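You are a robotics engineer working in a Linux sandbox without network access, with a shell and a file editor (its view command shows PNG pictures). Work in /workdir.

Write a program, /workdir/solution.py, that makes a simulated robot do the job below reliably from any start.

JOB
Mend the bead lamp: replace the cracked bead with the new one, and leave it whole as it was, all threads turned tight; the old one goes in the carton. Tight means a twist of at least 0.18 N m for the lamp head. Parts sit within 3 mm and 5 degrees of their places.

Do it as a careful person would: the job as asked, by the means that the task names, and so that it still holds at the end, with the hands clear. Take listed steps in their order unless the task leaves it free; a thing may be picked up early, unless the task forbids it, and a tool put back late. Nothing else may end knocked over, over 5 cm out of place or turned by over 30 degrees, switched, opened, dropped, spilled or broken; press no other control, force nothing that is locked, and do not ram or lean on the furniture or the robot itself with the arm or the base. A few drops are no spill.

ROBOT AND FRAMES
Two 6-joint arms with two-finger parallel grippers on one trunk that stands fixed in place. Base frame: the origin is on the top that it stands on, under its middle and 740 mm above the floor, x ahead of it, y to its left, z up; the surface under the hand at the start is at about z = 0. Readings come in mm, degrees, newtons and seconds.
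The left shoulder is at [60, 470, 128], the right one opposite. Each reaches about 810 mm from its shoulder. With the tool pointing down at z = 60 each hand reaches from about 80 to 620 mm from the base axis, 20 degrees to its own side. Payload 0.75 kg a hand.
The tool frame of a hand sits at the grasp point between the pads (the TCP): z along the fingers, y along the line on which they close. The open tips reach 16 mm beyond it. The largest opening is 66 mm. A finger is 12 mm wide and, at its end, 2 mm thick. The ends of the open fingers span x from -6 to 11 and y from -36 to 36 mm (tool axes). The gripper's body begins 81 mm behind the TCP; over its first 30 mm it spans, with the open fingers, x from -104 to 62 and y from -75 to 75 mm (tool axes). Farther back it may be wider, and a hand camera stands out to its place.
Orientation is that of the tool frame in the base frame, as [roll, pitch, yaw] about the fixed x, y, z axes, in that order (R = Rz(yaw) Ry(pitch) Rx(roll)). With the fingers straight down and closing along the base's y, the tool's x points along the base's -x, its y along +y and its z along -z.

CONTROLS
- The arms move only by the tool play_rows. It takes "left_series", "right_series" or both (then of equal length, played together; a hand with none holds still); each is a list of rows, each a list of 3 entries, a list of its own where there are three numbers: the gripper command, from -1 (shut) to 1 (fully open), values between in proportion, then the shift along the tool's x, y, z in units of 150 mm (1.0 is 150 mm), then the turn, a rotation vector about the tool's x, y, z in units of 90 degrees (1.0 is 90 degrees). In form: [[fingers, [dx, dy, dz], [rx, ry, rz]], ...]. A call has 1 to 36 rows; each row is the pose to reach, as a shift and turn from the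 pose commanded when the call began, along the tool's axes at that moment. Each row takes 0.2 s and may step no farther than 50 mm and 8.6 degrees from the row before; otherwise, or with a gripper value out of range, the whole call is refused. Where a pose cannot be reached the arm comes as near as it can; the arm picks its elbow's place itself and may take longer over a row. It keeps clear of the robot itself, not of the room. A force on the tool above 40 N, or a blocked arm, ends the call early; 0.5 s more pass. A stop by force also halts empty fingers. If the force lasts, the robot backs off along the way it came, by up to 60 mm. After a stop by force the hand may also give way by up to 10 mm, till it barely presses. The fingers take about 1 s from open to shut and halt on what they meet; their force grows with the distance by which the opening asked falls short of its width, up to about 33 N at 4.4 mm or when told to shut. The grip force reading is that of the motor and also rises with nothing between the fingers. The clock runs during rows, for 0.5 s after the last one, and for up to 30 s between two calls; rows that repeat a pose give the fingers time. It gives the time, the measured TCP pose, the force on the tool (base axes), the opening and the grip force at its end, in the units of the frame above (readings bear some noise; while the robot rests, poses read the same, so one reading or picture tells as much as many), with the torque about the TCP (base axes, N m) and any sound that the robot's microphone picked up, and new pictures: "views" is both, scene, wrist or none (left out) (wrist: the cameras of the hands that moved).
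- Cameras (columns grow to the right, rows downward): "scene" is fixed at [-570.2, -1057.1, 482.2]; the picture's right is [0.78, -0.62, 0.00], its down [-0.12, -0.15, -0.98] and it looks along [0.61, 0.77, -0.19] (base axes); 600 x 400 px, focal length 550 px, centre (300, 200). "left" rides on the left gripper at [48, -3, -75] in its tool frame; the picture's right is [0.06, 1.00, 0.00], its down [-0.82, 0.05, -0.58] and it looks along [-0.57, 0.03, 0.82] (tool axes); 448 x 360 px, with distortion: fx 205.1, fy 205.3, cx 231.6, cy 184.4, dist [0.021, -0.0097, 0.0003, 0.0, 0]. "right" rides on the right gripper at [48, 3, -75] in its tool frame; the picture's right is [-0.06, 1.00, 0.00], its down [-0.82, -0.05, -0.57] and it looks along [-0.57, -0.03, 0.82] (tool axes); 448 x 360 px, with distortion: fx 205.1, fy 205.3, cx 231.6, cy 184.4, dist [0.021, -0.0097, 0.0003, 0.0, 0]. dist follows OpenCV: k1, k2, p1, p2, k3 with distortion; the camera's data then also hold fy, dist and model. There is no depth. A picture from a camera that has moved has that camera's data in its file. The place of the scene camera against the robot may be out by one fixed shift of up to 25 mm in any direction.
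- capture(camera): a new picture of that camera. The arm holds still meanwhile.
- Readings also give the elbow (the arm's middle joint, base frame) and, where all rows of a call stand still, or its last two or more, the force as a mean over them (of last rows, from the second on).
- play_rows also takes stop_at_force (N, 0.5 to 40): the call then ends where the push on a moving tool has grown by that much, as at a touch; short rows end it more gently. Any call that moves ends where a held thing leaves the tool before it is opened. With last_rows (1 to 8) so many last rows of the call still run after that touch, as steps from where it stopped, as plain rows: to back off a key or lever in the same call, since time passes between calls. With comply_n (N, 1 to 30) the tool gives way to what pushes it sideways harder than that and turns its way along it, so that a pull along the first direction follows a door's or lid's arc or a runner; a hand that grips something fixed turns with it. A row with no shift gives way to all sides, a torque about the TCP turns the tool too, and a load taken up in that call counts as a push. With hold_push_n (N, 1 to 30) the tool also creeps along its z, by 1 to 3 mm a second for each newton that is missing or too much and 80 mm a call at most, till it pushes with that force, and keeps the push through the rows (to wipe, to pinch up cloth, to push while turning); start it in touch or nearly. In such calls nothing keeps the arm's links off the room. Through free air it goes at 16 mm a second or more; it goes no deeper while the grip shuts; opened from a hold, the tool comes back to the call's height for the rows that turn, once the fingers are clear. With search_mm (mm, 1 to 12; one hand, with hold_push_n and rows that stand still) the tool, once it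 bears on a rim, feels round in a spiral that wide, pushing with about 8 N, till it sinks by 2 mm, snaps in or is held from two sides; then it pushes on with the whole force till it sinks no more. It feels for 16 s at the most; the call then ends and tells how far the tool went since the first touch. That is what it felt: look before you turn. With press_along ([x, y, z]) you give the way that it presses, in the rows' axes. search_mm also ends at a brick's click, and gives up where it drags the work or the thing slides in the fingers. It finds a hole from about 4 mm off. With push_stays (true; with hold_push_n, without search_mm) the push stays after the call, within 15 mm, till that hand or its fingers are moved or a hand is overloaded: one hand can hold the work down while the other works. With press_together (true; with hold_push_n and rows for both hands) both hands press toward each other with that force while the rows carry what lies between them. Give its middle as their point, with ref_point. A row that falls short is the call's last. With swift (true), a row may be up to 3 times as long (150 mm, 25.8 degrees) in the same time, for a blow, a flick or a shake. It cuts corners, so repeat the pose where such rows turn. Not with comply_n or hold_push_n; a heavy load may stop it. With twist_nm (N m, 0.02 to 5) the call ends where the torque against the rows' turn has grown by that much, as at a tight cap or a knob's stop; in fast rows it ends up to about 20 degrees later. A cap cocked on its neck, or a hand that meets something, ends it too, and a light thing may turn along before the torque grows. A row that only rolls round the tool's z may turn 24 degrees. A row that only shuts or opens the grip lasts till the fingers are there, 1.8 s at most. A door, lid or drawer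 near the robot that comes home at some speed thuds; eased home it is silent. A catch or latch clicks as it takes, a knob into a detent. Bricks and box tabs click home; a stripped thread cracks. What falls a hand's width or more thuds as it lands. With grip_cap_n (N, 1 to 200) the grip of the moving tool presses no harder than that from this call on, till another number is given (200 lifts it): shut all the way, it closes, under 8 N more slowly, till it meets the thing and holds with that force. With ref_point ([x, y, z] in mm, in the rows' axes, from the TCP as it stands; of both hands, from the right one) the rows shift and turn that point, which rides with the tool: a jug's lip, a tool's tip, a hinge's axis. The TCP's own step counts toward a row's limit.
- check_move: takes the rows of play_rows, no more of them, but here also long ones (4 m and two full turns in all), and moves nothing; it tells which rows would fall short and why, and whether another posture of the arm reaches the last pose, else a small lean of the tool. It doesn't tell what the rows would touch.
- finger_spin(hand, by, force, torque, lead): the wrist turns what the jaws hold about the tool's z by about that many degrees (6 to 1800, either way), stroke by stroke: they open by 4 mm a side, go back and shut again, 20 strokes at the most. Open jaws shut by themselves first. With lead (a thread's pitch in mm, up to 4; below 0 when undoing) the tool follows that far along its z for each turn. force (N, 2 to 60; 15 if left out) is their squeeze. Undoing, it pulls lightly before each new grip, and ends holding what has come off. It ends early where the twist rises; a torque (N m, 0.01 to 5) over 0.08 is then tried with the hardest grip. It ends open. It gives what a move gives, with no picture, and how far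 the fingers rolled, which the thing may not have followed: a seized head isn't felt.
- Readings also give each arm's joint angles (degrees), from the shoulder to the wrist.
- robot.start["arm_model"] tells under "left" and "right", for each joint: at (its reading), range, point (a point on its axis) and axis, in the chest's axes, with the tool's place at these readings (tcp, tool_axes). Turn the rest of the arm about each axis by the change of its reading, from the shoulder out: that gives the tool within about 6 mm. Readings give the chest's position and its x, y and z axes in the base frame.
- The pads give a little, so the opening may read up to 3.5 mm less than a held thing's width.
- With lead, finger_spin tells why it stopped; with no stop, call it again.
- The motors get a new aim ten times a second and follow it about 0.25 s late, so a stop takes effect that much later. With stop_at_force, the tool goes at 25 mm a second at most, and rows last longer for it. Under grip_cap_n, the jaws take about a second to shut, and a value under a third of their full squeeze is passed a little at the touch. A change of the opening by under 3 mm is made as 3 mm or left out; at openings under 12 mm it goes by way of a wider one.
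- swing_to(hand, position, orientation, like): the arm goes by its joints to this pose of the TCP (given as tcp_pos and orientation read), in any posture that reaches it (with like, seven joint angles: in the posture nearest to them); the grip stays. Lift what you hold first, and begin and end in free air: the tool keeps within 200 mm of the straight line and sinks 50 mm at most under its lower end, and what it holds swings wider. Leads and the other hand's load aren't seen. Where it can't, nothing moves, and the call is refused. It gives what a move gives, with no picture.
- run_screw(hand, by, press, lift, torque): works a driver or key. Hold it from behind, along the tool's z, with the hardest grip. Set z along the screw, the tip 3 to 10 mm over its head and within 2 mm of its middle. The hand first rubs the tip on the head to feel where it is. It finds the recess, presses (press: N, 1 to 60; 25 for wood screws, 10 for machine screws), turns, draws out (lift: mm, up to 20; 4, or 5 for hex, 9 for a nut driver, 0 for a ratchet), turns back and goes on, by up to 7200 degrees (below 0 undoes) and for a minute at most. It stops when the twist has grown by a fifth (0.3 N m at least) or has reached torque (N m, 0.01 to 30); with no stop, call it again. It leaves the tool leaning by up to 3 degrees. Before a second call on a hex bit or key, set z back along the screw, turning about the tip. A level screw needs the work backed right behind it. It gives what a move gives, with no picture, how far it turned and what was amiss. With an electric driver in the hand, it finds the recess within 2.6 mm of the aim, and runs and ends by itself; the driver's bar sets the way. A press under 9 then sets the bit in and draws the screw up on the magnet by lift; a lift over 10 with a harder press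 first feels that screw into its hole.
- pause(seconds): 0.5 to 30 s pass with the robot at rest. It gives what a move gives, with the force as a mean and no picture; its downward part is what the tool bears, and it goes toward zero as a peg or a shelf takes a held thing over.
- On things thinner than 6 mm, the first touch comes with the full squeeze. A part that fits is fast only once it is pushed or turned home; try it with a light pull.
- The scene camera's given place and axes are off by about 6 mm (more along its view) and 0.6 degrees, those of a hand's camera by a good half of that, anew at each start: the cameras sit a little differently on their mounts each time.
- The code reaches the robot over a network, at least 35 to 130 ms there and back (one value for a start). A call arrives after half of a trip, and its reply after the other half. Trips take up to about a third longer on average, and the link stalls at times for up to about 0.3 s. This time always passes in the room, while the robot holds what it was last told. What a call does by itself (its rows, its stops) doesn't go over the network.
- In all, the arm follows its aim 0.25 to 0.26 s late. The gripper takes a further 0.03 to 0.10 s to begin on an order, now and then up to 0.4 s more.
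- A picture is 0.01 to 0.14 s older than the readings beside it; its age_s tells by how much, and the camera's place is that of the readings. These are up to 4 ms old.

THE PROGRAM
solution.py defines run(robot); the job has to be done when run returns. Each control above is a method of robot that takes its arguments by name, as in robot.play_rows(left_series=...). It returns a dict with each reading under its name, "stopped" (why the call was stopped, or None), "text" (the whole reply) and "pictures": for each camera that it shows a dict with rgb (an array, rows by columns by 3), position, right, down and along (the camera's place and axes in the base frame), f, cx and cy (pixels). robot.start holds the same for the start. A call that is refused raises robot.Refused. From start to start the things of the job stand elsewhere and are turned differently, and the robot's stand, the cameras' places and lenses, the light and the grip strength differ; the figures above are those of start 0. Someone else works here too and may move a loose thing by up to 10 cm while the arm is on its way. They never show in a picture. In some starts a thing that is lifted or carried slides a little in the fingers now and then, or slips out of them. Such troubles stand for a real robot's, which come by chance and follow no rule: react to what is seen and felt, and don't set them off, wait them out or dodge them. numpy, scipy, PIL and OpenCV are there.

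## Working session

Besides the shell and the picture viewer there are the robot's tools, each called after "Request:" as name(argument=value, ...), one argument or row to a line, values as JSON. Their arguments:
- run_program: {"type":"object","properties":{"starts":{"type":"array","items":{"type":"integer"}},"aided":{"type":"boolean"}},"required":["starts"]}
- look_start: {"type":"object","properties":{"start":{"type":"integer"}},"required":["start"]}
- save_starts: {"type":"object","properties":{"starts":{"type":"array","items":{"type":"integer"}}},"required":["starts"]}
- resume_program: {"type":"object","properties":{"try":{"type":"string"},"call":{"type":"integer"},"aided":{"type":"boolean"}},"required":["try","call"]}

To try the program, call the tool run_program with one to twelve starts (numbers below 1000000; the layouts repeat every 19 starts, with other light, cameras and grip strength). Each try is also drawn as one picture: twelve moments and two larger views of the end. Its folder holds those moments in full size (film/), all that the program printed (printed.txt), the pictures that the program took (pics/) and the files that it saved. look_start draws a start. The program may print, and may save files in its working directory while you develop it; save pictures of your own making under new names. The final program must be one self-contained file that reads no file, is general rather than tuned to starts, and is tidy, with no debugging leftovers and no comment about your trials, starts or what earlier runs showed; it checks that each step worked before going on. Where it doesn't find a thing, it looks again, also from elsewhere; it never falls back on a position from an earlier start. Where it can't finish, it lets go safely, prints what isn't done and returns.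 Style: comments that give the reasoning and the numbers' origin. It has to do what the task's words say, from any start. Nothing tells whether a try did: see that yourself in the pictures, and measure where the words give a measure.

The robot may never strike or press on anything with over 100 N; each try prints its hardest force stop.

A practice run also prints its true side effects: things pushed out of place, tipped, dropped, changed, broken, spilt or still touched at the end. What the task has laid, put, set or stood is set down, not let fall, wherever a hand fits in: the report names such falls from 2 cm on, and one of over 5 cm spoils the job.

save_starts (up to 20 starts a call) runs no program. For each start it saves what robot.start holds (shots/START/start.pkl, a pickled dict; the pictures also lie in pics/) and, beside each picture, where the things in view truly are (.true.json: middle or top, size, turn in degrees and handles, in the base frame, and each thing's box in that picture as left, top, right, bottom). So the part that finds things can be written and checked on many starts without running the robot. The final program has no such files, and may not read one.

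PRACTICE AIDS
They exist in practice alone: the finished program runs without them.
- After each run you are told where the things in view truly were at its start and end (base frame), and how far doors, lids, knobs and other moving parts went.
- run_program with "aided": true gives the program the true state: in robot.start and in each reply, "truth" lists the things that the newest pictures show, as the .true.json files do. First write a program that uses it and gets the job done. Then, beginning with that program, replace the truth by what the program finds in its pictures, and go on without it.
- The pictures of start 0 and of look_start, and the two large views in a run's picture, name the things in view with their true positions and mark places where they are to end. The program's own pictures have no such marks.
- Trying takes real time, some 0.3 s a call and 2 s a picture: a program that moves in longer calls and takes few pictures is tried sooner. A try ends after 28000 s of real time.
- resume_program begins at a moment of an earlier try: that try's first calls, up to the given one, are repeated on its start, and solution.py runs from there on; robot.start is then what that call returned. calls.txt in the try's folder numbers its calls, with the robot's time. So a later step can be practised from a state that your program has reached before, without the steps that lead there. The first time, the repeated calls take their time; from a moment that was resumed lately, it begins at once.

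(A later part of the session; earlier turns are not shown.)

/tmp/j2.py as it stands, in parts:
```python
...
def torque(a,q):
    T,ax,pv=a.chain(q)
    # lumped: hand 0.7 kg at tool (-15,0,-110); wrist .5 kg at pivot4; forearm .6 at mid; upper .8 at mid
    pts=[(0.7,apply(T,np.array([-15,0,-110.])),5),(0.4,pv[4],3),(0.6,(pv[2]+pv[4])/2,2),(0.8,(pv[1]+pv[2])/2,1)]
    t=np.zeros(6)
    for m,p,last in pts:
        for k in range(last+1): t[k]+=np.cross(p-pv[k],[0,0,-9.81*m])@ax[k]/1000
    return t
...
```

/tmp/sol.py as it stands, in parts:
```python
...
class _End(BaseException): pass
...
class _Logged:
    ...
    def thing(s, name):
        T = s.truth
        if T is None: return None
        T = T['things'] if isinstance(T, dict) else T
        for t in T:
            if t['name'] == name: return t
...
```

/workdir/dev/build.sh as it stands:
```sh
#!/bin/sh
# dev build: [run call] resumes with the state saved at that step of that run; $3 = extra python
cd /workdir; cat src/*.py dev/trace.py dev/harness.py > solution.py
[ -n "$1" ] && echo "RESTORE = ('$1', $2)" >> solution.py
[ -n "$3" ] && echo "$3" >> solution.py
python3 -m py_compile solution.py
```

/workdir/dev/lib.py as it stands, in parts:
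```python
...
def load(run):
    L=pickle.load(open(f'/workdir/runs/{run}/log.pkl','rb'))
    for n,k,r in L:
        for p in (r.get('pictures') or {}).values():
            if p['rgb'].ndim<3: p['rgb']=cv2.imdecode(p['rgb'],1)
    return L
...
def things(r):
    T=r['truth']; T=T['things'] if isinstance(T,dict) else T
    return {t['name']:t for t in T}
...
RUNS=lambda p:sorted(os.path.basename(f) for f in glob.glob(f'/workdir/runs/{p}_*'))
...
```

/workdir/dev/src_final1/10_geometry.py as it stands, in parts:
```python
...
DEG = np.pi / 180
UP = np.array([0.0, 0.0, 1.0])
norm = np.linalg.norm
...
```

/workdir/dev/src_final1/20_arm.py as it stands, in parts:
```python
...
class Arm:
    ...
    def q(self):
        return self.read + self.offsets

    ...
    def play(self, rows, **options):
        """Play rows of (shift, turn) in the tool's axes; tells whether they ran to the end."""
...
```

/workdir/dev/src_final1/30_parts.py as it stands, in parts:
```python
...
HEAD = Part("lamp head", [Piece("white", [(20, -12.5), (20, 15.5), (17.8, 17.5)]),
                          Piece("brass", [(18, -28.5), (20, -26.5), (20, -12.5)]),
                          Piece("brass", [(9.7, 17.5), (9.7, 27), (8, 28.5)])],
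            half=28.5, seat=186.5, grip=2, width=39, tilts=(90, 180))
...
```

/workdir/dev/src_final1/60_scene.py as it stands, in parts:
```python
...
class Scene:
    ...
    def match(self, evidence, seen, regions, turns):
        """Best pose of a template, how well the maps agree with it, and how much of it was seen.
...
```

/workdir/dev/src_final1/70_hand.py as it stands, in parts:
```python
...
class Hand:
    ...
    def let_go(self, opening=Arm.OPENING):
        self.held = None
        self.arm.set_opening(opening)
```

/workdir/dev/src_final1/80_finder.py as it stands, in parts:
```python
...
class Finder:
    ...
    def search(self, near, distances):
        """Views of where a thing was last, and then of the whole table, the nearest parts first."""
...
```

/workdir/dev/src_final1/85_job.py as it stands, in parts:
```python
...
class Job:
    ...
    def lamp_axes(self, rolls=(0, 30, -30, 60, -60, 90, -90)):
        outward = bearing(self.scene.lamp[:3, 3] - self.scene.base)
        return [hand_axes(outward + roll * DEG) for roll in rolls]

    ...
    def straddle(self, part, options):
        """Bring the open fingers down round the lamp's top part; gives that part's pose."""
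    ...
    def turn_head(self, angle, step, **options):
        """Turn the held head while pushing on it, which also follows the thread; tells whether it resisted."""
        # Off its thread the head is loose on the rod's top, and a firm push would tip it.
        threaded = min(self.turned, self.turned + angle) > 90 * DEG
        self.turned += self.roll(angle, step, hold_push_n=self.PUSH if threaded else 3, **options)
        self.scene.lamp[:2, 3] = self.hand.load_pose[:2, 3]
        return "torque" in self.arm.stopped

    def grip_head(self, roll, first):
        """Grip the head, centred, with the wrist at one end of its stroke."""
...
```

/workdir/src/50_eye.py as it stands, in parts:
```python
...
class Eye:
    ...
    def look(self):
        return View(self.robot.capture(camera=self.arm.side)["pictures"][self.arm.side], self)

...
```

Request:
run_program(
  starts=[200,201,202,203,204,205,206,207,208,209,210,211],
)

```text
start 200: the program ran to its end; ended at 531 s after 342 calls; force stops 0; side effects: none; picture: runs/032_start200/film.png
truly, at the start (base frame, mm): lamp foot middle [111.0, 202.0, 85.0], turned -156.0 degrees; yellow drum middle [111.0, 202.0, 45.0], turned -156.0 degrees; bead middle [300.0, 407.0, 31.0], turned 69.0 degrees; pink disc middle [111.0, 202.0, 115.0], turned -156.0 degrees; blue spindle middle [111.0, 202.0, 141.0], turned -156.0 degrees; dome shade middle [111.0, 202.0, 208.0], turned -156.0 degrees; cracked bead middle [111.0, 202.0, 83.0], turned -156.0 degrees; scrap tray top [263.0, -90.0, 4.0], turned -82.0 degrees; scarf middle [307.0, -471.0, 25.0], its own corners [[291.0, -489.0, 6.0], [272.0, -589.0, 36.0], [252.0, -534.0, 53.0], [410.0, -354.0, 1.0]], 25% lying open; leaflet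 middle [470.0, 349.0, 133.0], turned -97.0 degrees; small board middle [255.0, 383.0, 4.0], turned -95.0 degrees
truly, at the end (base frame, mm): lamp foot middle [112.0, 201.0, 85.0], turned -158.0 degrees; yellow drum middle [112.0, 201.0, 45.0], turned -157.0 degrees; bead middle [112.0, 202.0, 83.0], turned 2.0 degrees; pink disc middle [112.0, 201.0, 115.0], turned -153.0 degrees; blue spindle middle [112.0, 202.0, 141.0], turned -153.0 degrees; dome shade middle [112.0, 202.0, 208.0], turned -157.0 degrees; cracked bead middle [261.0, -89.0, 27.0], turned -146.0 degrees; scrap tray top [263.0, -90.0, 4.0], turned -82.0 degrees; scarf middle [307.0, -471.0, 25.0], its own corners [[291.0, -489.0, 6.0], [272.0, -589.0, 36.0], [252.0, -534.0, 53.0], [410.0, -354.0, 1.0]], 25% lying open; small board middle [255.0, 383.0, 4.0], turned -95.0 degrees; leaflet middle [470.0, 349.0, 133.0], turned -97.0 degrees
The lamp is mended.

start 201: the program ran to its end; ended at 542 s after 353 calls; force stops 0; side effects: none; picture: runs/032_start201/film.png
truly, at the start (base frame, mm): lamp foot middle [199.0, 174.0, 85.0], turned -69.0 degrees; yellow drum middle [199.0, 174.0, 45.0], turned -69.0 degrees; bead middle [223.0, 447.0, 31.0], turned -140.0 degrees; pink disc middle [199.0, 174.0, 115.0], turned -69.0 degrees; blue spindle middle [199.0, 174.0, 141.0], turned -69.0 degrees; dome shade middle [199.0, 174.0, 208.0], turned -69.0 degrees; cracked bead middle [199.0, 174.0, 83.0], turned -69.0 degrees; scrap tray top [257.0, -39.0, 4.0], turned -112.0 degrees; leaflet middle [499.0, 405.0, 133.0], turned -89.0 degrees; scarf middle [307.0, -371.0, 25.0], its own corners [[291.0, -389.0, 6.0], [272.0, -489.0, 36.0], [252.0, -434.0, 53.0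], [410.0, -254.0, 1.0]], 25% lying open; small board middle [270.0, 417.0, 4.0], turned -62.0 degrees
truly, at the end (base frame, mm): lamp foot middle [200.0, 174.0, 85.0], turned -69.0 degrees; yellow drum middle [200.0, 174.0, 45.0], turned -69.0 degrees; bead middle [200.0, 173.0, 83.0], turned 163.0 degrees; pink disc middle [200.0, 174.0, 115.0], turned -68.0 degrees; blue spindle middle [200.0, 173.0, 141.0], turned -70.0 degrees; dome shade middle [200.0, 174.0, 208.0], turned -64.0 degrees; cracked bead middle [253.0, -37.0, 27.0], turned -73.0 degrees; scrap tray top [257.0, -40.0, 4.0], turned -112.0 degrees; scarf middle [307.0, -371.0, 25.0], its own corners [[291.0, -389.0, 6.0], [272.0, -489.0, 36.0], [252.0, -434.0, 53.0], [410.0, -254.0, 1.0]], 25% lying open; small board middle [270.0, 417.0, 4.0], turned -62.0 degrees; leaflet middle [499.0, 405.0, 133.0], turned -89.0 degrees
The lamp is mended.

start 202: the program ran to its end; ended at 526 s after 345 calls; force stops 0; side effects: none; picture: runs/032_start202/film.png
truly, at the start (base frame, mm): lamp foot middle [179.0, 181.0, 85.0], turned -103.0 degrees; yellow drum middle [179.0, 181.0, 45.0], turned -103.0 degrees; bead middle [302.0, 445.0, 31.0], turned -92.0 degrees; pink disc middle [179.0, 181.0, 115.0], turned -103.0 degrees; blue spindle middle [179.0, 181.0, 141.0], turned -103.0 degrees; dome shade middle [179.0, 181.0, 208.0], turned -103.0 degrees; cracked bead middle [179.0, 181.0, 83.0], turned -103.0 degrees; scrap tray top [244.0, -52.0, 4.0], turned -96.0 degrees; scarf middle [307.0, -371.0, 25.0], its own corners [[291.0, -389.0, 6.0], [272.0, -489.0, 36.0], [252.0, -434.0, 53.0], [410.0, -254.0, 1.0]], 25% lying open; small board middle [260.0, 425.0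, 4.0], turned -69.0 degrees; leaflet middle [494.0, 429.0, 133.0], turned -81.0 degrees
truly, at the end (base frame, mm): lamp foot middle [179.0, 182.0, 85.0], turned -103.0 degrees; yellow drum middle [179.0, 182.0, 45.0], turned -103.0 degrees; bead middle [179.0, 183.0, 83.0], turned -153.0 degrees; pink disc middle [180.0, 182.0, 115.0], turned -101.0 degrees; blue spindle middle [179.0, 183.0, 141.0], turned -105.0 degrees; dome shade middle [179.0, 183.0, 208.0], turned -106.0 degrees; cracked bead middle [245.0, -49.0, 27.0], turned -106.0 degrees; scrap tray top [244.0, -51.0, 4.0], turned -96.0 degrees; scarf middle [307.0, -371.0, 25.0], its own corners [[291.0, -389.0, 6.0], [272.0, -489.0, 36.0], [252.0, -434.0, 53.0], [410.0, -254.0, 1.0]], 25% lying open; small board middle [260.0, 424.0, 4.0], turned -69.0 degrees; leaflet middle [494.0, 429.0, 133.0], turned -81.0 degrees
The lamp is mended.

start 203: the program ran to its end; ended at 546 s after 349 calls; force stops 0; side effects: none; picture: runs/032_start203/film.png
truly, at the start (base frame, mm): lamp foot middle [192.0, 175.0, 85.0], turned -122.0 degrees; yellow drum middle [192.0, 175.0, 45.0], turned -122.0 degrees; bead middle [200.0, 457.0, 31.0], turned -51.0 degrees; pink disc middle [192.0, 175.0, 115.0], turned -122.0 degrees; blue spindle middle [192.0, 175.0, 141.0], turned -122.0 degrees; dome shade middle [192.0, 175.0, 208.0], turned -122.0 degrees; cracked bead middle [192.0, 175.0, 83.0], turned -122.0 degrees; scrap tray top [259.0, -27.0, 4.0], turned -103.0 degrees; scarf middle [307.0, -371.0, 25.0], its own corners [[291.0, -389.0, 6.0], [272.0, -489.0, 36.0], [252.0, -434.0, 53.0], [410.0, -254.0, 1.0]], 25% lying open; leaflet middle [499.0, 422.0, 133.0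], turned -84.0 degrees; small board middle [239.0, 434.0, 4.0], turned -97.0 degrees
truly, at the end (base frame, mm): lamp foot middle [192.0, 176.0, 85.0], turned -121.0 degrees; yellow drum middle [192.0, 176.0, 45.0], turned -121.0 degrees; bead middle [192.0, 177.0, 83.0], turned -110.0 degrees; pink disc middle [192.0, 177.0, 115.0], turned -116.0 degrees; blue spindle middle [193.0, 177.0, 141.0], turned -124.0 degrees; dome shade middle [192.0, 177.0, 208.0], turned -115.0 degrees; cracked bead middle [255.0, -26.0, 27.0], turned -124.0 degrees; scrap tray top [259.0, -28.0, 4.0], turned -103.0 degrees; scarf middle [307.0, -371.0, 25.0], its own corners [[291.0, -389.0, 6.0], [272.0, -489.0, 36.0], [252.0, -434.0, 53.0], [410.0, -254.0, 1.0]], 25% lying open; small board middle [239.0, 434.0, 4.0], turned -97.0 degrees; leaflet middle [499.0, 422.0, 133.0], turned -84.0 degrees
The lamp is mended.

start 204: the program ran to its end; ended at 534 s after 348 calls; force stops 0; side effects: none; picture: runs/032_start204/film.png
truly, at the start (base frame, mm): lamp foot middle [195.0, 249.0, 85.0], turned -48.0 degrees; yellow drum middle [195.0, 249.0, 45.0], turned -48.0 degrees; bead middle [270.0, 463.0, 31.0], turned -94.0 degrees; pink disc middle [195.0, 249.0, 115.0], turned -48.0 degrees; blue spindle middle [195.0, 249.0, 141.0], turned -48.0 degrees; dome shade middle [195.0, 249.0, 208.0], turned -48.0 degrees; cracked bead middle [195.0, 249.0, 83.0], turned -48.0 degrees; scrap tray top [262.0, -4.0, 4.0], turned -94.0 degrees; scarf middle [307.0, -371.0, 25.0], its own corners [[291.0, -389.0, 6.0], [272.0, -489.0, 36.0], [252.0, -434.0, 53.0], [410.0, -254.0, 1.0]], 25% lying open; small board middle [275.0, 494.0, 4.0], turned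 -79.0 degrees; leaflet middle [508.0, 421.0, 133.0], turned -82.0 degrees
truly, at the end (base frame, mm): lamp foot middle [199.0, 248.0, 85.0], turned -52.0 degrees; yellow drum middle [199.0, 248.0, 45.0], turned -52.0 degrees; bead middle [199.0, 248.0, 83.0], turned -155.0 degrees; pink disc middle [198.0, 248.0, 115.0], turned -55.0 degrees; blue spindle middle [199.0, 248.0, 141.0], turned -46.0 degrees; dome shade middle [198.0, 248.0, 208.0], turned -49.0 degrees; cracked bead middle [260.0, -2.0, 27.0], turned -58.0 degrees; scrap tray top [262.0, -4.0, 4.0], turned -94.0 degrees; scarf middle [307.0, -371.0, 25.0], its own corners [[291.0, -389.0, 6.0], [272.0, -489.0, 36.0], [252.0, -434.0, 53.0], [410.0, -254.0, 1.0]], 25% lying open; small board middle [275.0, 494.0, 4.0], turned -79.0 degrees; leaflet middle [508.0, 421.0, 133.0], turned -82.0 degrees
The lamp is mended.

start 205: the program ran to its end; ended at 524 s after 334 calls; force stops 0; side effects: none; picture: runs/032_start205/film.png
truly, at the start (base frame, mm): lamp foot middle [232.0, 147.0, 85.0], turned -103.0 degrees; yellow drum middle [232.0, 147.0, 45.0], turned -103.0 degrees; bead middle [254.0, 477.0, 31.0], turned -177.0 degrees; pink disc middle [232.0, 147.0, 115.0], turned -103.0 degrees; blue spindle middle [232.0, 147.0, 141.0], turned -103.0 degrees; dome shade middle [232.0, 147.0, 208.0], turned -103.0 degrees; cracked bead middle [232.0, 147.0, 83.0], turned -103.0 degrees; scrap tray top [252.0, -27.0, 4.0], turned -79.0 degrees; leaflet middle [474.0, 419.0, 133.0], turned -90.0 degrees; scarf middle [307.0, -371.0, 25.0], its own corners [[291.0, -389.0, 6.0], [272.0, -489.0, 36.0], [252.0, -434.0, 53.0], [410.0, -254.0, 1.0]], 25% lying open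; small board middle [238.0, 519.0, 4.0], turned -78.0 degrees
truly, at the end (base frame, mm): lamp foot middle [231.0, 148.0, 85.0], turned -103.0 degrees; yellow drum middle [231.0, 148.0, 45.0], turned -103.0 degrees; bead middle [231.0, 148.0, 83.0], turned 119.0 degrees; pink disc middle [231.0, 148.0, 115.0], turned -105.0 degrees; blue spindle middle [231.0, 148.0, 141.0], turned -97.0 degrees; dome shade middle [231.0, 148.0, 208.0], turned -104.0 degrees; cracked bead middle [249.0, -22.0, 27.0], turned -106.0 degrees; scrap tray top [252.0, -26.0, 4.0], turned -79.0 degrees; scarf middle [307.0, -371.0, 25.0], its own corners [[291.0, -389.0, 6.0], [272.0, -489.0, 36.0], [252.0, -434.0, 53.0], [410.0, -254.0, 1.0]], 25% lying open; small board middle [238.0, 519.0, 4.0], turned -78.0 degrees; leaflet middle [474.0, 419.0, 133.0], turned -90.0 degrees
The lamp is mended.

start 206: the program ran to its end; ended at 579 s after 348 calls; force stops 0; side effects: none; picture: runs/032_start206/film.png
truly, at the start (base frame, mm): lamp foot middle [174.0, 169.0, 85.0], turned -134.0 degrees; yellow drum middle [174.0, 169.0, 45.0], turned -134.0 degrees; bead middle [218.0, 354.0, 31.0], turned -12.0 degrees; pink disc middle [174.0, 169.0, 115.0], turned -134.0 degrees; blue spindle middle [174.0, 169.0, 141.0], turned -134.0 degrees; dome shade middle [174.0, 169.0, 208.0], turned -134.0 degrees; cracked bead middle [174.0, 169.0, 83.0], turned -134.0 degrees; scrap tray top [230.0, -106.0, 4.0], turned -110.0 degrees; leaflet middle [462.0, 353.0, 133.0], turned -101.0 degrees; scarf middle [307.0, -471.0, 25.0], its own corners [[291.0, -489.0, 6.0], [272.0, -589.0, 36.0], [252.0, -534.0, 53.0], [410.0, -354.0, 1.0]], 25% lying open; small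 board middle [248.0, 378.0, 4.0], turned -98.0 degrees
truly, at the end (base frame, mm): lamp foot middle [174.0, 168.0, 85.0], turned -135.0 degrees; yellow drum middle [174.0, 168.0, 45.0], turned -135.0 degrees; bead middle [174.0, 168.0, 83.0], turned -46.0 degrees; pink disc middle [175.0, 169.0, 115.0], turned -133.0 degrees; blue spindle middle [174.0, 169.0, 141.0], turned -131.0 degrees; dome shade middle [174.0, 169.0, 208.0], turned -113.0 degrees; cracked bead middle [225.0, -107.0, 27.0], turned -140.0 degrees; scrap tray top [230.0, -106.0, 4.0], turned -110.0 degrees; scarf middle [307.0, -471.0, 25.0], its own corners [[291.0, -489.0, 6.0], [272.0, -589.0, 36.0], [252.0, -534.0, 53.0], [410.0, -354.0, 1.0]], 25% lying open; small board middle [248.0, 378.0, 4.0], turned -98.0 degrees; leaflet middle [462.0, 353.0, 133.0], turned -101.0 degrees
The lamp is mended.

start 207: the program ran to its end; ended at 543 s after 345 calls; force stops 0; side effects: none; picture: runs/032_start207/film.png
truly, at the start (base frame, mm): lamp foot middle [124.0, 165.0, 85.0], turned -34.0 degrees; yellow drum middle [124.0, 165.0, 45.0], turned -34.0 degrees; bead middle [226.0, 504.0, 31.0], turned -113.0 degrees; pink disc middle [124.0, 165.0, 115.0], turned -34.0 degrees; blue spindle middle [124.0, 165.0, 141.0], turned -34.0 degrees; dome shade middle [124.0, 165.0, 208.0], turned -34.0 degrees; cracked bead middle [124.0, 165.0, 83.0], turned -34.0 degrees; scrap tray top [249.0, -64.0, 4.0], turned -75.0 degrees; scarf middle [307.0, -371.0, 25.0], its own corners [[291.0, -389.0, 6.0], [272.0, -489.0, 36.0], [252.0, -434.0, 53.0], [410.0, -254.0, 1.0]], 25% lying open; leaflet middle [507.0, 414.0, 133.0], turned -81.0 degrees; small board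 middle [258.0, 507.0, 4.0], turned -90.0 degrees
truly, at the end (base frame, mm): lamp foot middle [124.0, 166.0, 85.0], turned -33.0 degrees; yellow drum middle [124.0, 166.0, 45.0], turned -33.0 degrees; bead middle [124.0, 167.0, 83.0], turned 157.0 degrees; pink disc middle [124.0, 167.0, 115.0], turned -27.0 degrees; blue spindle middle [124.0, 167.0, 141.0], turned -36.0 degrees; dome shade middle [124.0, 167.0, 208.0], turned -38.0 degrees; cracked bead middle [245.0, -60.0, 27.0], turned -25.0 degrees; scrap tray top [249.0, -64.0, 4.0], turned -75.0 degrees; scarf middle [307.0, -371.0, 25.0], its own corners [[291.0, -389.0, 6.0], [272.0, -489.0, 36.0], [252.0, -434.0, 53.0], [410.0, -254.0, 1.0]], 25% lying open; small board middle [258.0, 507.0, 4.0], turned -90.0 degrees; leaflet middle [507.0, 414.0, 133.0], turned -81.0 degrees
The lamp is mended.

start 208: the program ran to its end; ended at 556 s after 362 calls; force stops 0; side effects: none; picture: runs/032_start208/film.png
truly, at the start (base frame, mm): lamp foot middle [97.0, 192.0, 85.0], turned -32.0 degrees; yellow drum middle [97.0, 192.0, 45.0], turned -32.0 degrees; bead middle [235.0, 373.0, 31.0], turned -159.0 degrees; pink disc middle [97.0, 192.0, 115.0], turned -32.0 degrees; blue spindle middle [97.0, 192.0, 141.0], turned -32.0 degrees; dome shade middle [97.0, 192.0, 208.0], turned -32.0 degrees; cracked bead middle [97.0, 192.0, 83.0], turned -32.0 degrees; scrap tray top [186.0, -48.0, 4.0], turned -69.0 degrees; leaflet middle [442.0, 383.0, 133.0], turned -85.0 degrees; scarf middle [257.0, -421.0, 25.0], its own corners [[241.0, -439.0, 6.0], [222.0, -539.0, 36.0], [202.0, -484.0, 53.0], [360.0, -304.0, 1.0]], 25% lying open; small board middle [226.0, 397.0,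 4.0], turned -113.0 degrees
truly, at the end (base frame, mm): lamp foot middle [96.0, 192.0, 85.0], turned -32.0 degrees; yellow drum middle [96.0, 192.0, 45.0], turned -32.0 degrees; bead middle [97.0, 193.0, 83.0], turned 147.0 degrees; pink disc middle [96.0, 193.0, 115.0], turned -31.0 degrees; blue spindle middle [96.0, 192.0, 141.0], turned -36.0 degrees; dome shade middle [97.0, 193.0, 208.0], turned -37.0 degrees; cracked bead middle [184.0, -48.0, 27.0], turned -26.0 degrees; scrap tray top [186.0, -48.0, 4.0], turned -69.0 degrees; scarf middle [257.0, -421.0, 25.0], its own corners [[241.0, -439.0, 6.0], [222.0, -539.0, 36.0], [202.0, -484.0, 53.0], [360.0, -304.0, 1.0]], 25% lying open; leaflet middle [442.0, 383.0, 133.0], turned -85.0 degrees; small board middle [226.0, 398.0, 4.0], turned -113.0 degrees
Trouble: the disc slipped out of the fingers
The lamp is mended.

start 209: the program ran to its end; ended at 541 s after 352 calls; force stops 0; side effects: none; picture: runs/032_start209/film.png
truly, at the start (base frame, mm): lamp foot middle [182.0, 175.0, 85.0], turned -80.0 degrees; yellow drum middle [182.0, 175.0, 45.0], turned -80.0 degrees; bead middle [217.0, 417.0, 31.0], turned 26.0 degrees; pink disc middle [182.0, 175.0, 115.0], turned -80.0 degrees; blue spindle middle [182.0, 175.0, 141.0], turned -80.0 degrees; dome shade middle [182.0, 175.0, 208.0], turned -80.0 degrees; cracked bead middle [182.0, 175.0, 83.0], turned -80.0 degrees; scrap tray top [256.0, -40.0, 4.0], turned -108.0 degrees; leaflet middle [472.0, 408.0, 133.0], turned -80.0 degrees; scarf middle [307.0, -371.0, 25.0], its own corners [[291.0, -389.0, 6.0], [272.0, -489.0, 36.0], [252.0, -434.0, 53.0], [410.0, -254.0, 1.0]], 25% lying open; small board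 middle [238.0, 436.0, 4.0], turned -85.0 degrees
truly, at the end (base frame, mm): lamp foot middle [186.0, 173.0, 85.0], turned -83.0 degrees; yellow drum middle [186.0, 173.0, 45.0], turned -83.0 degrees; bead middle [186.0, 173.0, 83.0], turned -29.0 degrees; pink disc middle [187.0, 173.0, 115.0], turned -88.0 degrees; blue spindle middle [186.0, 174.0, 141.0], turned -72.0 degrees; dome shade middle [186.0, 174.0, 208.0], turned -80.0 degrees; cracked bead middle [252.0, -37.0, 27.0], turned -82.0 degrees; scrap tray top [256.0, -40.0, 4.0], turned -108.0 degrees; scarf middle [307.0, -371.0, 25.0], its own corners [[291.0, -389.0, 6.0], [272.0, -489.0, 36.0], [252.0, -434.0, 53.0], [410.0, -254.0, 1.0]], 25% lying open; small board middle [238.0, 436.0, 4.0], turned -85.0 degrees; leaflet middle [472.0, 408.0, 133.0], turned -80.0 degrees
Trouble: the spindle slipped out of the fingers
The lamp is mended.

start 210: the program ran to its end; ended at 516 s after 336 calls; force stops 0; side effects: none; picture: runs/032_start210/film.png
truly, at the start (base frame, mm): lamp foot middle [96.0, 235.0, 85.0], turned -116.0 degrees; yellow drum middle [96.0, 235.0, 45.0], turned -116.0 degrees; bead middle [290.0, 482.0, 31.0], turned -128.0 degrees; pink disc middle [96.0, 235.0, 115.0], turned -116.0 degrees; blue spindle middle [96.0, 235.0, 141.0], turned -116.0 degrees; dome shade middle [96.0, 235.0, 208.0], turned -116.0 degrees; cracked bead middle [96.0, 235.0, 83.0], turned -116.0 degrees; scrap tray top [239.0, -57.0, 4.0], turned -74.0 degrees; leaflet middle [495.0, 423.0, 133.0], turned -81.0 degrees; scarf middle [307.0, -371.0, 25.0], its own corners [[291.0, -389.0, 6.0], [272.0, -489.0, 36.0], [252.0, -434.0, 53.0], [410.0, -254.0, 1.0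]], 25% lying open; small board middle [266.0, 433.0, 4.0], turned -94.0 degrees
truly, at the end (base frame, mm): lamp foot middle [96.0, 234.0, 85.0], turned -116.0 degrees; yellow drum middle [96.0, 234.0, 45.0], turned -116.0 degrees; bead middle [96.0, 233.0, 83.0], turned 146.0 degrees; pink disc middle [96.0, 234.0, 115.0], turned -116.0 degrees; blue spindle middle [96.0, 234.0, 141.0], turned -117.0 degrees; dome shade middle [96.0, 234.0, 208.0], turned -120.0 degrees; cracked bead middle [238.0, -54.0, 27.0], turned -106.0 degrees; scrap tray top [239.0, -56.0, 4.0], turned -74.0 degrees; scarf middle [307.0, -371.0, 25.0], its own corners [[291.0, -389.0, 6.0], [272.0, -489.0, 36.0], [252.0, -434.0, 53.0], [410.0, -254.0, 1.0]], 25% lying open; small board middle [266.0, 433.0, 4.0], turned -94.0 degrees; leaflet middle [495.0, 423.0, 133.0], turned -81.0 degrees
The lamp is mended.

start 211: the program ran to its end; ended at 675 s after 401 calls; force stops 0; side effects: none; picture: runs/032_start211/film.png
truly, at the start (base frame, mm): lamp foot middle [185.0, 27.0, 85.0], turned -88.0 degrees; yellow drum middle [185.0, 27.0, 45.0], turned -88.0 degrees; bead middle [277.0, 238.0, 26.0], turned -126.0 degrees; pink disc middle [185.0, 27.0, 115.0], turned -88.0 degrees; blue spindle middle [185.0, 27.0, 141.0], turned -88.0 degrees; dome shade middle [185.0, 27.0, 208.0], turned -88.0 degrees; cracked bead middle [185.0, 27.0, 83.0], turned -88.0 degrees; scrap tray top [191.0, -163.0, 4.0], turned -60.0 degrees; leaflet middle [405.0, 306.0, 133.0], turned -92.0 degrees; scarf middle [257.0, -521.0, 25.0], its own corners [[241.0, -539.0, 6.0], [222.0, -639.0, 36.0], [202.0, -584.0, 53.0], [360.0, -404.0, 1.0]], 25% lying open; small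 board middle [208.0, 321.0, 4.0], turned -101.0 degrees
truly, at the end (base frame, mm): lamp foot middle [186.0, 26.0, 85.0], turned -89.0 degrees; yellow drum middle [186.0, 26.0, 45.0], turned -89.0 degrees; bead middle [187.0, 26.0, 83.0], turned 154.0 degrees; pink disc middle [187.0, 27.0, 115.0], turned -110.0 degrees; blue spindle middle [187.0, 26.0, 141.0], turned -90.0 degrees; dome shade middle [186.0, 27.0, 208.0], turned -92.0 degrees; cracked bead middle [190.0, -172.0, 27.0], turned -93.0 degrees; scrap tray top [191.0, -163.0, 4.0], turned -60.0 degrees; scarf middle [257.0, -521.0, 25.0], its own corners [[241.0, -539.0, 6.0], [222.0, -639.0, 36.0], [202.0, -584.0, 53.0], [360.0, -404.0, 1.0]], 25% lying open; leaflet middle [405.0, 306.0, 133.0], turned -92.0 degrees; small board middle [208.0, 321.0, 4.0], turned -101.0 degrees
The lamp is mended.
```

View /workdir/runs/032_start204/film.png

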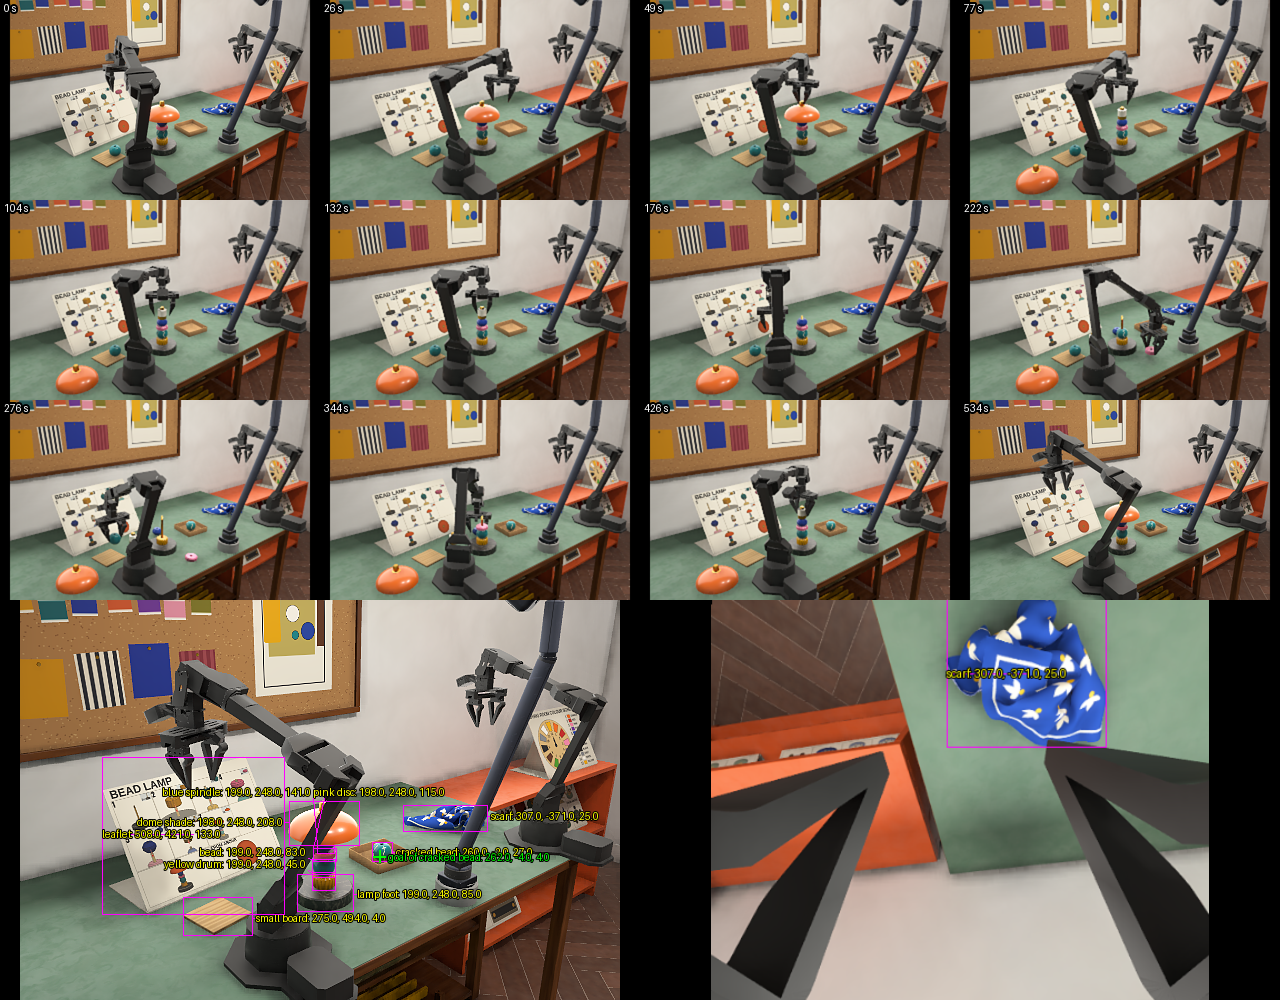

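```bash
cd /workdir && ls runs/032_start204; grep -n "twist" runs/032_start204/calls.txt | cut -c1-400 | tail -8; cat runs/032_start204/printed.txt
```

```text
calls.txt
film
film.png
pics
printed.txt
solution.py
The lamp is mended.
```

```bash
cd /workdir && sed -n 300,330p runs/032_start204/calls.txt | cut -c1-200; cat > /tmp/f1.py <<'EOF'
exec(open('/workdir/dev/lib.py').read())
import re
for run in RUNS('016')+RUNS('017')+RUNS('029')+RUNS('030'):
    L=pickle.load(open(f'/workdir/runs/{run}/log.pkl','rb'))
    tr=open(f'/workdir/runs/{run}/trace.txt').read().split('\n')
    marks=[(int(re.match(r'\[(\d+)',l).group(1)),l.split('>> ')[1][:18]) for l in tr if '>> ' in l and re.search(r'>> (take_off|thread|unscrew|tighten|crown|recover|comes_off|lift_off)',l)]
    p0=p=None; out=[]; last=0
    for n,(name,k,r) in enumerate(L):
        if r.get('truth') and r.get('pictures'):
            t=things(r).get('lamp foot')
            if t:
                c=np.array(t['centre'][:2])
                if p is not None and norm(c-p)>=2: out.append('%d-%d %s %.0f'%(last,n,[m for i,m in marks if i<n][-1],norm(c-p)))
                if p0 is None: p0=c
                p=c; last=n
    M=[re.search(r'turned (\S+) M (\S+)',l).groups() for l in tr if 'turn_head' in l and '-> True' in l]
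    print(run,'%.1f'%norm(p-p0),out,M)
EOF
python3 /tmp/f1.py
```

```text
300 459.4 s play_rows
301 460.1 s play_rows
302 461.3 s play_rows
303 465.7 s play_rows
304 466.9 s play_rows
305 468.9 s play_rows
306 469.0 s capture
307 470.7 s play_rows
308 474.7 s play_rows
309 475.9 s play_rows
310 477.3 s play_rows
311 483.5 s play_rows
312 483.5 s capture
313 484.7 s play_rows
314 489.5 s play_rows
315 491.1 s play_rows
316 491.1 s capture
317 493.0 s play_rows
318 493.0 s capture
319 494.9 s play_rows
320 495.0 s capture
321 496.4 s play_rows
322 497.8 s play_rows
323 497.9 s capture
324 502.0 s play_rows
325 502.0 s capture
326 504.9 s play_rows
327 505.7 s play_rows
328 505.8 s capture
329 507.8 s play_rows
330 508.6 s play_rows
016_start21 0.0 [] [('1094.84', '-0.17'), ('1111.01', '-0.04')]
016_start40 0.0 [] [('1089.82', '-0.1'), ('1108.96', '-0.05')]
016_start57 0.0 [] [('1112.23', '-0.1'), ('1133.78', '-0.08')]
016_start58 2.2 [] [('1083.29', '-0.18'), ('1098.29', '-0.14')]
016_start59 3.2 ['349-354 tighten 2'] [('1086.08', '-0.17'), ('1097.72', '-0.15')]
016_start60 1.4 [] []
016_start61 2.0 [] [('1083.67', '-0.14'), ('1092.69', '-0.11')]
016_start62 0.0 [] [('1083.71', '-0.12'), ('1099.01', '-0.27')]
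016_start63 4.0 ['199-214 thread 4'] [('1111.99', '-0.15'), ('1134.22', '-0.2')]
016_start64 0.0 [] [('1102.79', '-0.12'), ('1118.98', '-0.04')]
016_start65 2.2 ['78-85 unscrew 2'] [('1094.98', '-0.12'), ('1110.69', '-0.09')]
016_start78 3.2 ['342-349 tighten 2', '355-362 tighten 2'] [('1104.15', '-0.17'), ('1115.89', '-0.1')]
017_start60 0.0 [] [('1085.83', '-0.17'), ('1100.02', '-0.04')]
017_start66 4.1 ['298-304 tighten 3'] [('1102.4', '-0.17'), ('1120.23', '-0.31')]
017_start67 1.0 [] [('1083.4', '-0.17'), ('1098.24', '-0.14')]
017_start68 0.0 [] [('1080.47', '-0.15'), ('1102.87', '-0.37')]
017_start69 1.4 ['289-295 tighten 2'] [('1076.57', '-0.09'), ('1101.77', '-0.06')]
017_start70 1.0 [] [('1085.29', '-0.15'), ('1100.57', '-0.06')]
017_start71 0.0 [] [('1102.8', '-0.16'), ('1115.86', '-0.1')]
017_start72 2.2 [] [('1081.31', '-0.15'), ('1097.5', '-0.28')]
017_start73 0.0 [] [('1078.98', '-0.13'), ('1095.21', '-0.12')]
017_start74 1.0 [] [('1105.06', '-0.17'), ('1117.38', '-0.05')]
017_start75 1.0 [] [('1089.49', '-0.17'), ('1099.77', '-0.06')]
017_start79 1.0 [] [('1084.08', '-0.14'), ('1098.56', '-0.04')]
029_start100 1.0 [] [('1087.82', '-0.16'), ('1097.84', '-0.13')]
029_start101 1.4 [] [('1084.75', '-0.19'), ('1100.01', '-0.06')]
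029_start90 0.0 [] []
029_start91 1.0 [] [('1082.67', '-0.17'), ('1100.47', '-0.19')]
029_start92 0.0 [] []
029_start93 1.0 [] []
029_start94 1.0 [] [('1082.24', '-0.12'), ('1104.61', '-0.09')]
029_start95 2.0 ['58-64 unscrew 2'] []
029_start96 25.7 ['334-349 thread 11', '351-365 thread 9', '365-379 thread 8', '379-394 thread 6'] [('1072.02', '-0.23'), ('1086.23', '-0.14')]
029_start97 0.0 [] [('1093.5', '-0.14'), ('1110.36', '-0.03')]
029_start98 2.0 ['58-66 unscrew 2'] [('1082.41', '-0.17'), ('1099.11', '-0.11')]
029_start99 1.0 [] [('1087.04', '-0.16'), ('1103.61', '-0.07')]
030_start102 1.4 [] [('1083.2', '-0.13'), ('1098.53', '-0.05')]
030_start103 1.0 [] [('1082.22', '-0.11'), ('1101.41', '-0.06')]
030_start104 0.0 [] []
030_start105 4.1 ['60-67 unscrew 4'] [('1082.91', '-0.16'), ('1097.52', '-0.03')]
030_start106 1.4 [] [('1082.49', '-0.13'), ('1106.86', '-0.09')]
030_start107 0.0 [] [('1075.46', '-0.13'), ('1099.36', '-0.06')]
030_start108 0.0 [] []
030_start109 2.8 ['313-319 tighten 2'] [('1086.02', '-0.19'), ('1096.43', '-0.04')]
030_start110 0.0 [] []
030_start111 0.0 [] []
030_start112 8.2 ['97-100 recover 7'] [('1101.59', '-0.17'), ('1113.54', '-0.03')]
030_start113 3.0 ['500-508 tighten 2'] [('1080.58', '-0.13'), ('1098.83', '-0.1')]
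```

```bash
cd /workdir && grep -n "== step" runs/030_start112/trace.txt | tail -4; cat > /tmp/probe.py <<'EOF'
LIMIT=3000
def AFTER(job):
    hand=job.hand
    def yaw():
        job.eye.look(); h=ROBOT.thing('lamp head'); f=ROBOT.thing('lamp foot')
        return None if not (h and f) else (h['yaw'], f['yaw'], (h['yaw']-f['yaw']+180)%360-180, h['centre'][2])
    first=True
    for lim in (0.12,0.15,0.18,0.21,0.24,0.28,0.33):
        job.grip_head(job.STROKE,first); first=False
        a=yaw(); t0=job.turned
        r=job.turn_head(60*DEG,1*DEG,twist_nm=lim) if False else job.turn_head(36*DEG,1*DEG,twist_nm=lim)
        M=job.arm.torque[2]; hand.let_go(56)
        print('limit',lim,'stopped',r,'hand turned %.1f'%((job.turned-t0)/DEG),'M',M,'before',a,'after',yaw())
    raise _End()
EOF
N=$(grep "== step" runs/030_start112/trace.txt | grep "'lamp head'\] held None" | tail -1 | sed 's/^\[\([0-9]*\).*/\1/'); echo $N; dev/build.sh 030_start112 $N "$(cat /tmp/probe.py)"
```

```text
394:[314 480] == step ['new bead', 'disc', 'spindle', 'lamp head'] held None
424:[346 564] == step ['new bead', 'disc', 'spindle', 'lamp head'] held None
459:[377 609] == step ['new bead', 'disc', 'spindle', 'lamp head', 'shade'] held None
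464:[380 614] == step ['new bead', 'disc', 'spindle', 'lamp head', 'shade'] held None
346
```

Request:
resume_program(
  try="030_start112",
  call=346,
  aided=true,
)

```text
start 112: the program ran to its end; ended at 615 s after 60 calls; force stops 0; side effects: none; picture: runs/033_start112/film.png
truly, at the start (base frame, mm): lamp foot middle [124.0, 165.0, 85.0], turned -34.0 degrees; yellow drum middle [124.0, 165.0, 45.0], turned -34.0 degrees; bead middle [226.0, 504.0, 31.0], turned -113.0 degrees; pink disc middle [124.0, 165.0, 115.0], turned -34.0 degrees; blue spindle middle [124.0, 165.0, 141.0], turned -34.0 degrees; dome shade middle [124.0, 165.0, 208.0], turned -34.0 degrees; cracked bead middle [124.0, 165.0, 83.0], turned -34.0 degrees; scrap tray top [249.0, -64.0, 4.0], turned -75.0 degrees; leaflet middle [507.0, 414.0, 133.0], turned -81.0 degrees; scarf middle [307.0, -371.0, 25.0], its own corners [[291.0, -389.0, 6.0], [272.0, -489.0, 36.0], [252.0, -434.0, 53.0], [410.0, -254.0, 1.0]], 25% lying open; small board middle [258.0, 507.0, 4.0], turned -90.0 degrees
truly, at the end (base frame, mm): lamp foot middle [122.0, 173.0, 85.0], turned -34.0 degrees; yellow drum middle [122.0, 173.0, 45.0], turned -34.0 degrees; bead middle [122.0, 173.0, 83.0], turned 156.0 degrees; pink disc middle [122.0, 173.0, 115.0], turned -33.0 degrees; blue spindle middle [122.0, 173.0, 141.0], turned -37.0 degrees; dome shade middle [138.0, 706.0, 36.0], turned 116.0 degrees; lamp head middle [122.0, 173.0, 186.0], turned 131.0 degrees; cracked bead middle [245.0, -63.0, 27.0], turned -27.0 degrees; scrap tray top [249.0, -65.0, 4.0], turned -75.0 degrees; scarf middle [307.0, -371.0, 25.0], its own corners [[291.0, -389.0, 6.0], [272.0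, -489.0, 36.0], [252.0, -434.0, 53.0], [410.0, -254.0, 1.0]], 25% lying open; carton middle [249.0, -65.0, 14.0], turned -75.0 degrees; small board middle [258.0, 507.0, 4.0], turned -90.0 degrees
limit 0.12 stopped True hand turned 0.3 M 0.0 before (134.0, -34.0, 168.0, 186.0) after (134.0, -34.0, 168.0, 186.0)
limit 0.15 stopped True hand turned 0.3 M -0.06 before (134.0, -34.0, 168.0, 186.0) after (134.0, -34.0, 168.0, 186.0)
limit 0.18 stopped True hand turned 0.6 M -0.06 before (134.0, -34.0, 168.0, 186.0) after (133.0, -34.0, 167.0, 186.0)
limit 0.21 stopped True hand turned 0.8 M -0.03 before (133.0, -34.0, 167.0, 186.0) after (133.0, -34.0, 167.0, 186.0)
limit 0.24 stopped True hand turned 0.9 M -0.07 before (133.0, -34.0, 167.0, 186.0) after (132.0, -34.0, 166.0, 186.0)
limit 0.28 stopped True hand turned 0.6 M -0.03 before (132.0, -34.0, 166.0, 186.0) after (132.0, -34.0, 166.0, 186.0)
limit 0.33 stopped True hand turned 1.2 M 0.04 before (132.0, -34.0, 166.0, 186.0) after (131.0, -34.0, 165.0, 186.0)
ended at 406
real 122 s, cpu 2 s, clock 614, calls 406, pictures 114
```

```bash
cd /workdir && cat > /tmp/probe.py <<'EOF'
LIMIT=3000
def AFTER(job):
    hand=job.hand; arm=job.arm
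    def yaw():
        job.eye.look(); h=ROBOT.thing('lamp head'); f=ROBOT.thing('lamp foot')
        return None if not (h and f) else (h['yaw'], f['yaw'])
    job.straddle(HEAD, lambda: job.lamp_axes([150]))
    q0=arm.q[5]
    for k in range(6):
        arm.play([(np.zeros(3),1*DEG*UP)]*4); print('air  cmd',k+1,'hand %.2f'%((q0-arm.q[5])/DEG),'M',arm.torque[2])
    job.grip_head(job.STROKE,False)
    q0=arm.q[5]; print('gripped M',arm.torque[2],yaw())
    for k in range(16):
        arm.play([(np.zeros(3),1*DEG*UP)]*4,hold_push_n=10); print('head cmd',k+1,'hand %.2f'%((q0-arm.q[5])/DEG),'M',arm.torque[2],yaw())
        if abs(arm.torque[2])>.6: break
    hand.let_go(56)
    raise _End()
EOF
dev/build.sh 030_start112 346 "$(cat /tmp/probe.py)"
```

```text
(no output)
```

Request:
resume_program(
  try="030_start112",
  call=346,
  aided=true,
)

```text
start 112: the program ran to its end; ended at 609 s after 48 calls; force stops 0; side effects: none; picture: runs/034_start112/film.png
truly, at the start (base frame, mm): lamp foot middle [124.0, 165.0, 85.0], turned -34.0 degrees; yellow drum middle [124.0, 165.0, 45.0], turned -34.0 degrees; bead middle [226.0, 504.0, 31.0], turned -113.0 degrees; pink disc middle [124.0, 165.0, 115.0], turned -34.0 degrees; blue spindle middle [124.0, 165.0, 141.0], turned -34.0 degrees; dome shade middle [124.0, 165.0, 208.0], turned -34.0 degrees; cracked bead middle [124.0, 165.0, 83.0], turned -34.0 degrees; scrap tray top [249.0, -64.0, 4.0], turned -75.0 degrees; leaflet middle [507.0, 414.0, 133.0], turned -81.0 degrees; scarf middle [307.0, -371.0, 25.0], its own corners [[291.0, -389.0, 6.0], [272.0, -489.0, 36.0], [252.0, -434.0, 53.0], [410.0, -254.0, 1.0]], 25% lying open; small board middle [258.0, 507.0, 4.0],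 turned -90.0 degrees
truly, at the end (base frame, mm): lamp foot middle [122.0, 173.0, 85.0], turned -35.0 degrees; yellow drum middle [122.0, 173.0, 45.0], turned -35.0 degrees; bead middle [122.0, 173.0, 83.0], turned 155.0 degrees; pink disc middle [122.0, 173.0, 115.0], turned -34.0 degrees; blue spindle middle [122.0, 173.0, 141.0], turned -37.0 degrees; dome shade middle [138.0, 706.0, 36.0], turned 116.0 degrees; lamp head middle [122.0, 173.0, 186.0], turned 125.0 degrees; cracked bead middle [245.0, -63.0, 27.0], turned -27.0 degrees; scrap tray top [249.0, -65.0, 4.0], turned -75.0 degrees; scarf middle [307.0, -371.0, 25.0], its own corners [[291.0, -389.0, 6.0], [272.0, -489.0, 36.0], [252.0, -434.0, 53.0], [410.0, -254.0, 1.0]], 25% lying open; carton middle [249.0, -65.0, 14.0], turned -75.0 degrees; small board middle [258.0, 507.0, 4.0], turned -90.0 degrees
air  cmd 1 hand 0.75 M 0.01
air  cmd 2 hand 1.85 M -0.02
air  cmd 3 hand 2.64 M -0.02
air  cmd 4 hand 3.50 M 0.01
air  cmd 5 hand 4.68 M 0.04
air  cmd 6 hand 5.40 M -0.01
gripped M 0.01 (134.0, -34.0)
head cmd 1 hand 0.18 M 0.16 (134.0, -34.0)
head cmd 2 hand 0.47 M 0.29 (134.0, -34.0)
head cmd 3 hand 1.27 M 0.32 (133.0, -34.0)
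head cmd 4 hand 2.28 M 0.34 (132.0, -34.0)
head cmd 5 hand 3.82 M 0.34 (131.0, -34.0)
head cmd 6 hand 4.05 M 0.33 (130.0, -34.0)
head cmd 7 hand 4.79 M 0.43 (130.0, -34.0)
head cmd 8 hand 6.03 M 0.41 (128.0, -34.0)
head cmd 9 hand 6.46 M 0.43 (128.0, -35.0)
head cmd 10 hand 8.07 M 0.42 (127.0, -35.0)
head cmd 11 hand 8.49 M 0.45 (127.0, -35.0)
head cmd 12 hand 9.64 M 0.43 (127.0, -35.0)
head cmd 13 hand 10.66 M 0.39 (126.0, -35.0)
head cmd 14 hand 12.38 M 0.38 (126.0, -35.0)
head cmd 15 hand 13.36 M 0.36 (126.0, -35.0)
head cmd 16 hand 14.13 M 0.4 (126.0, -35.0)
ended at 394
real 121 s, cpu 1 s, clock 609, calls 394, pictures 112
```

```bash
cd /workdir && cat src/*.py > solution.py && md5sum solution.py && cmp solution.py runs/032_start200/solution.py && echo same
```

```text
bdd3ad94cc90f61e0c3c922f780b0815  solution.py
same
```

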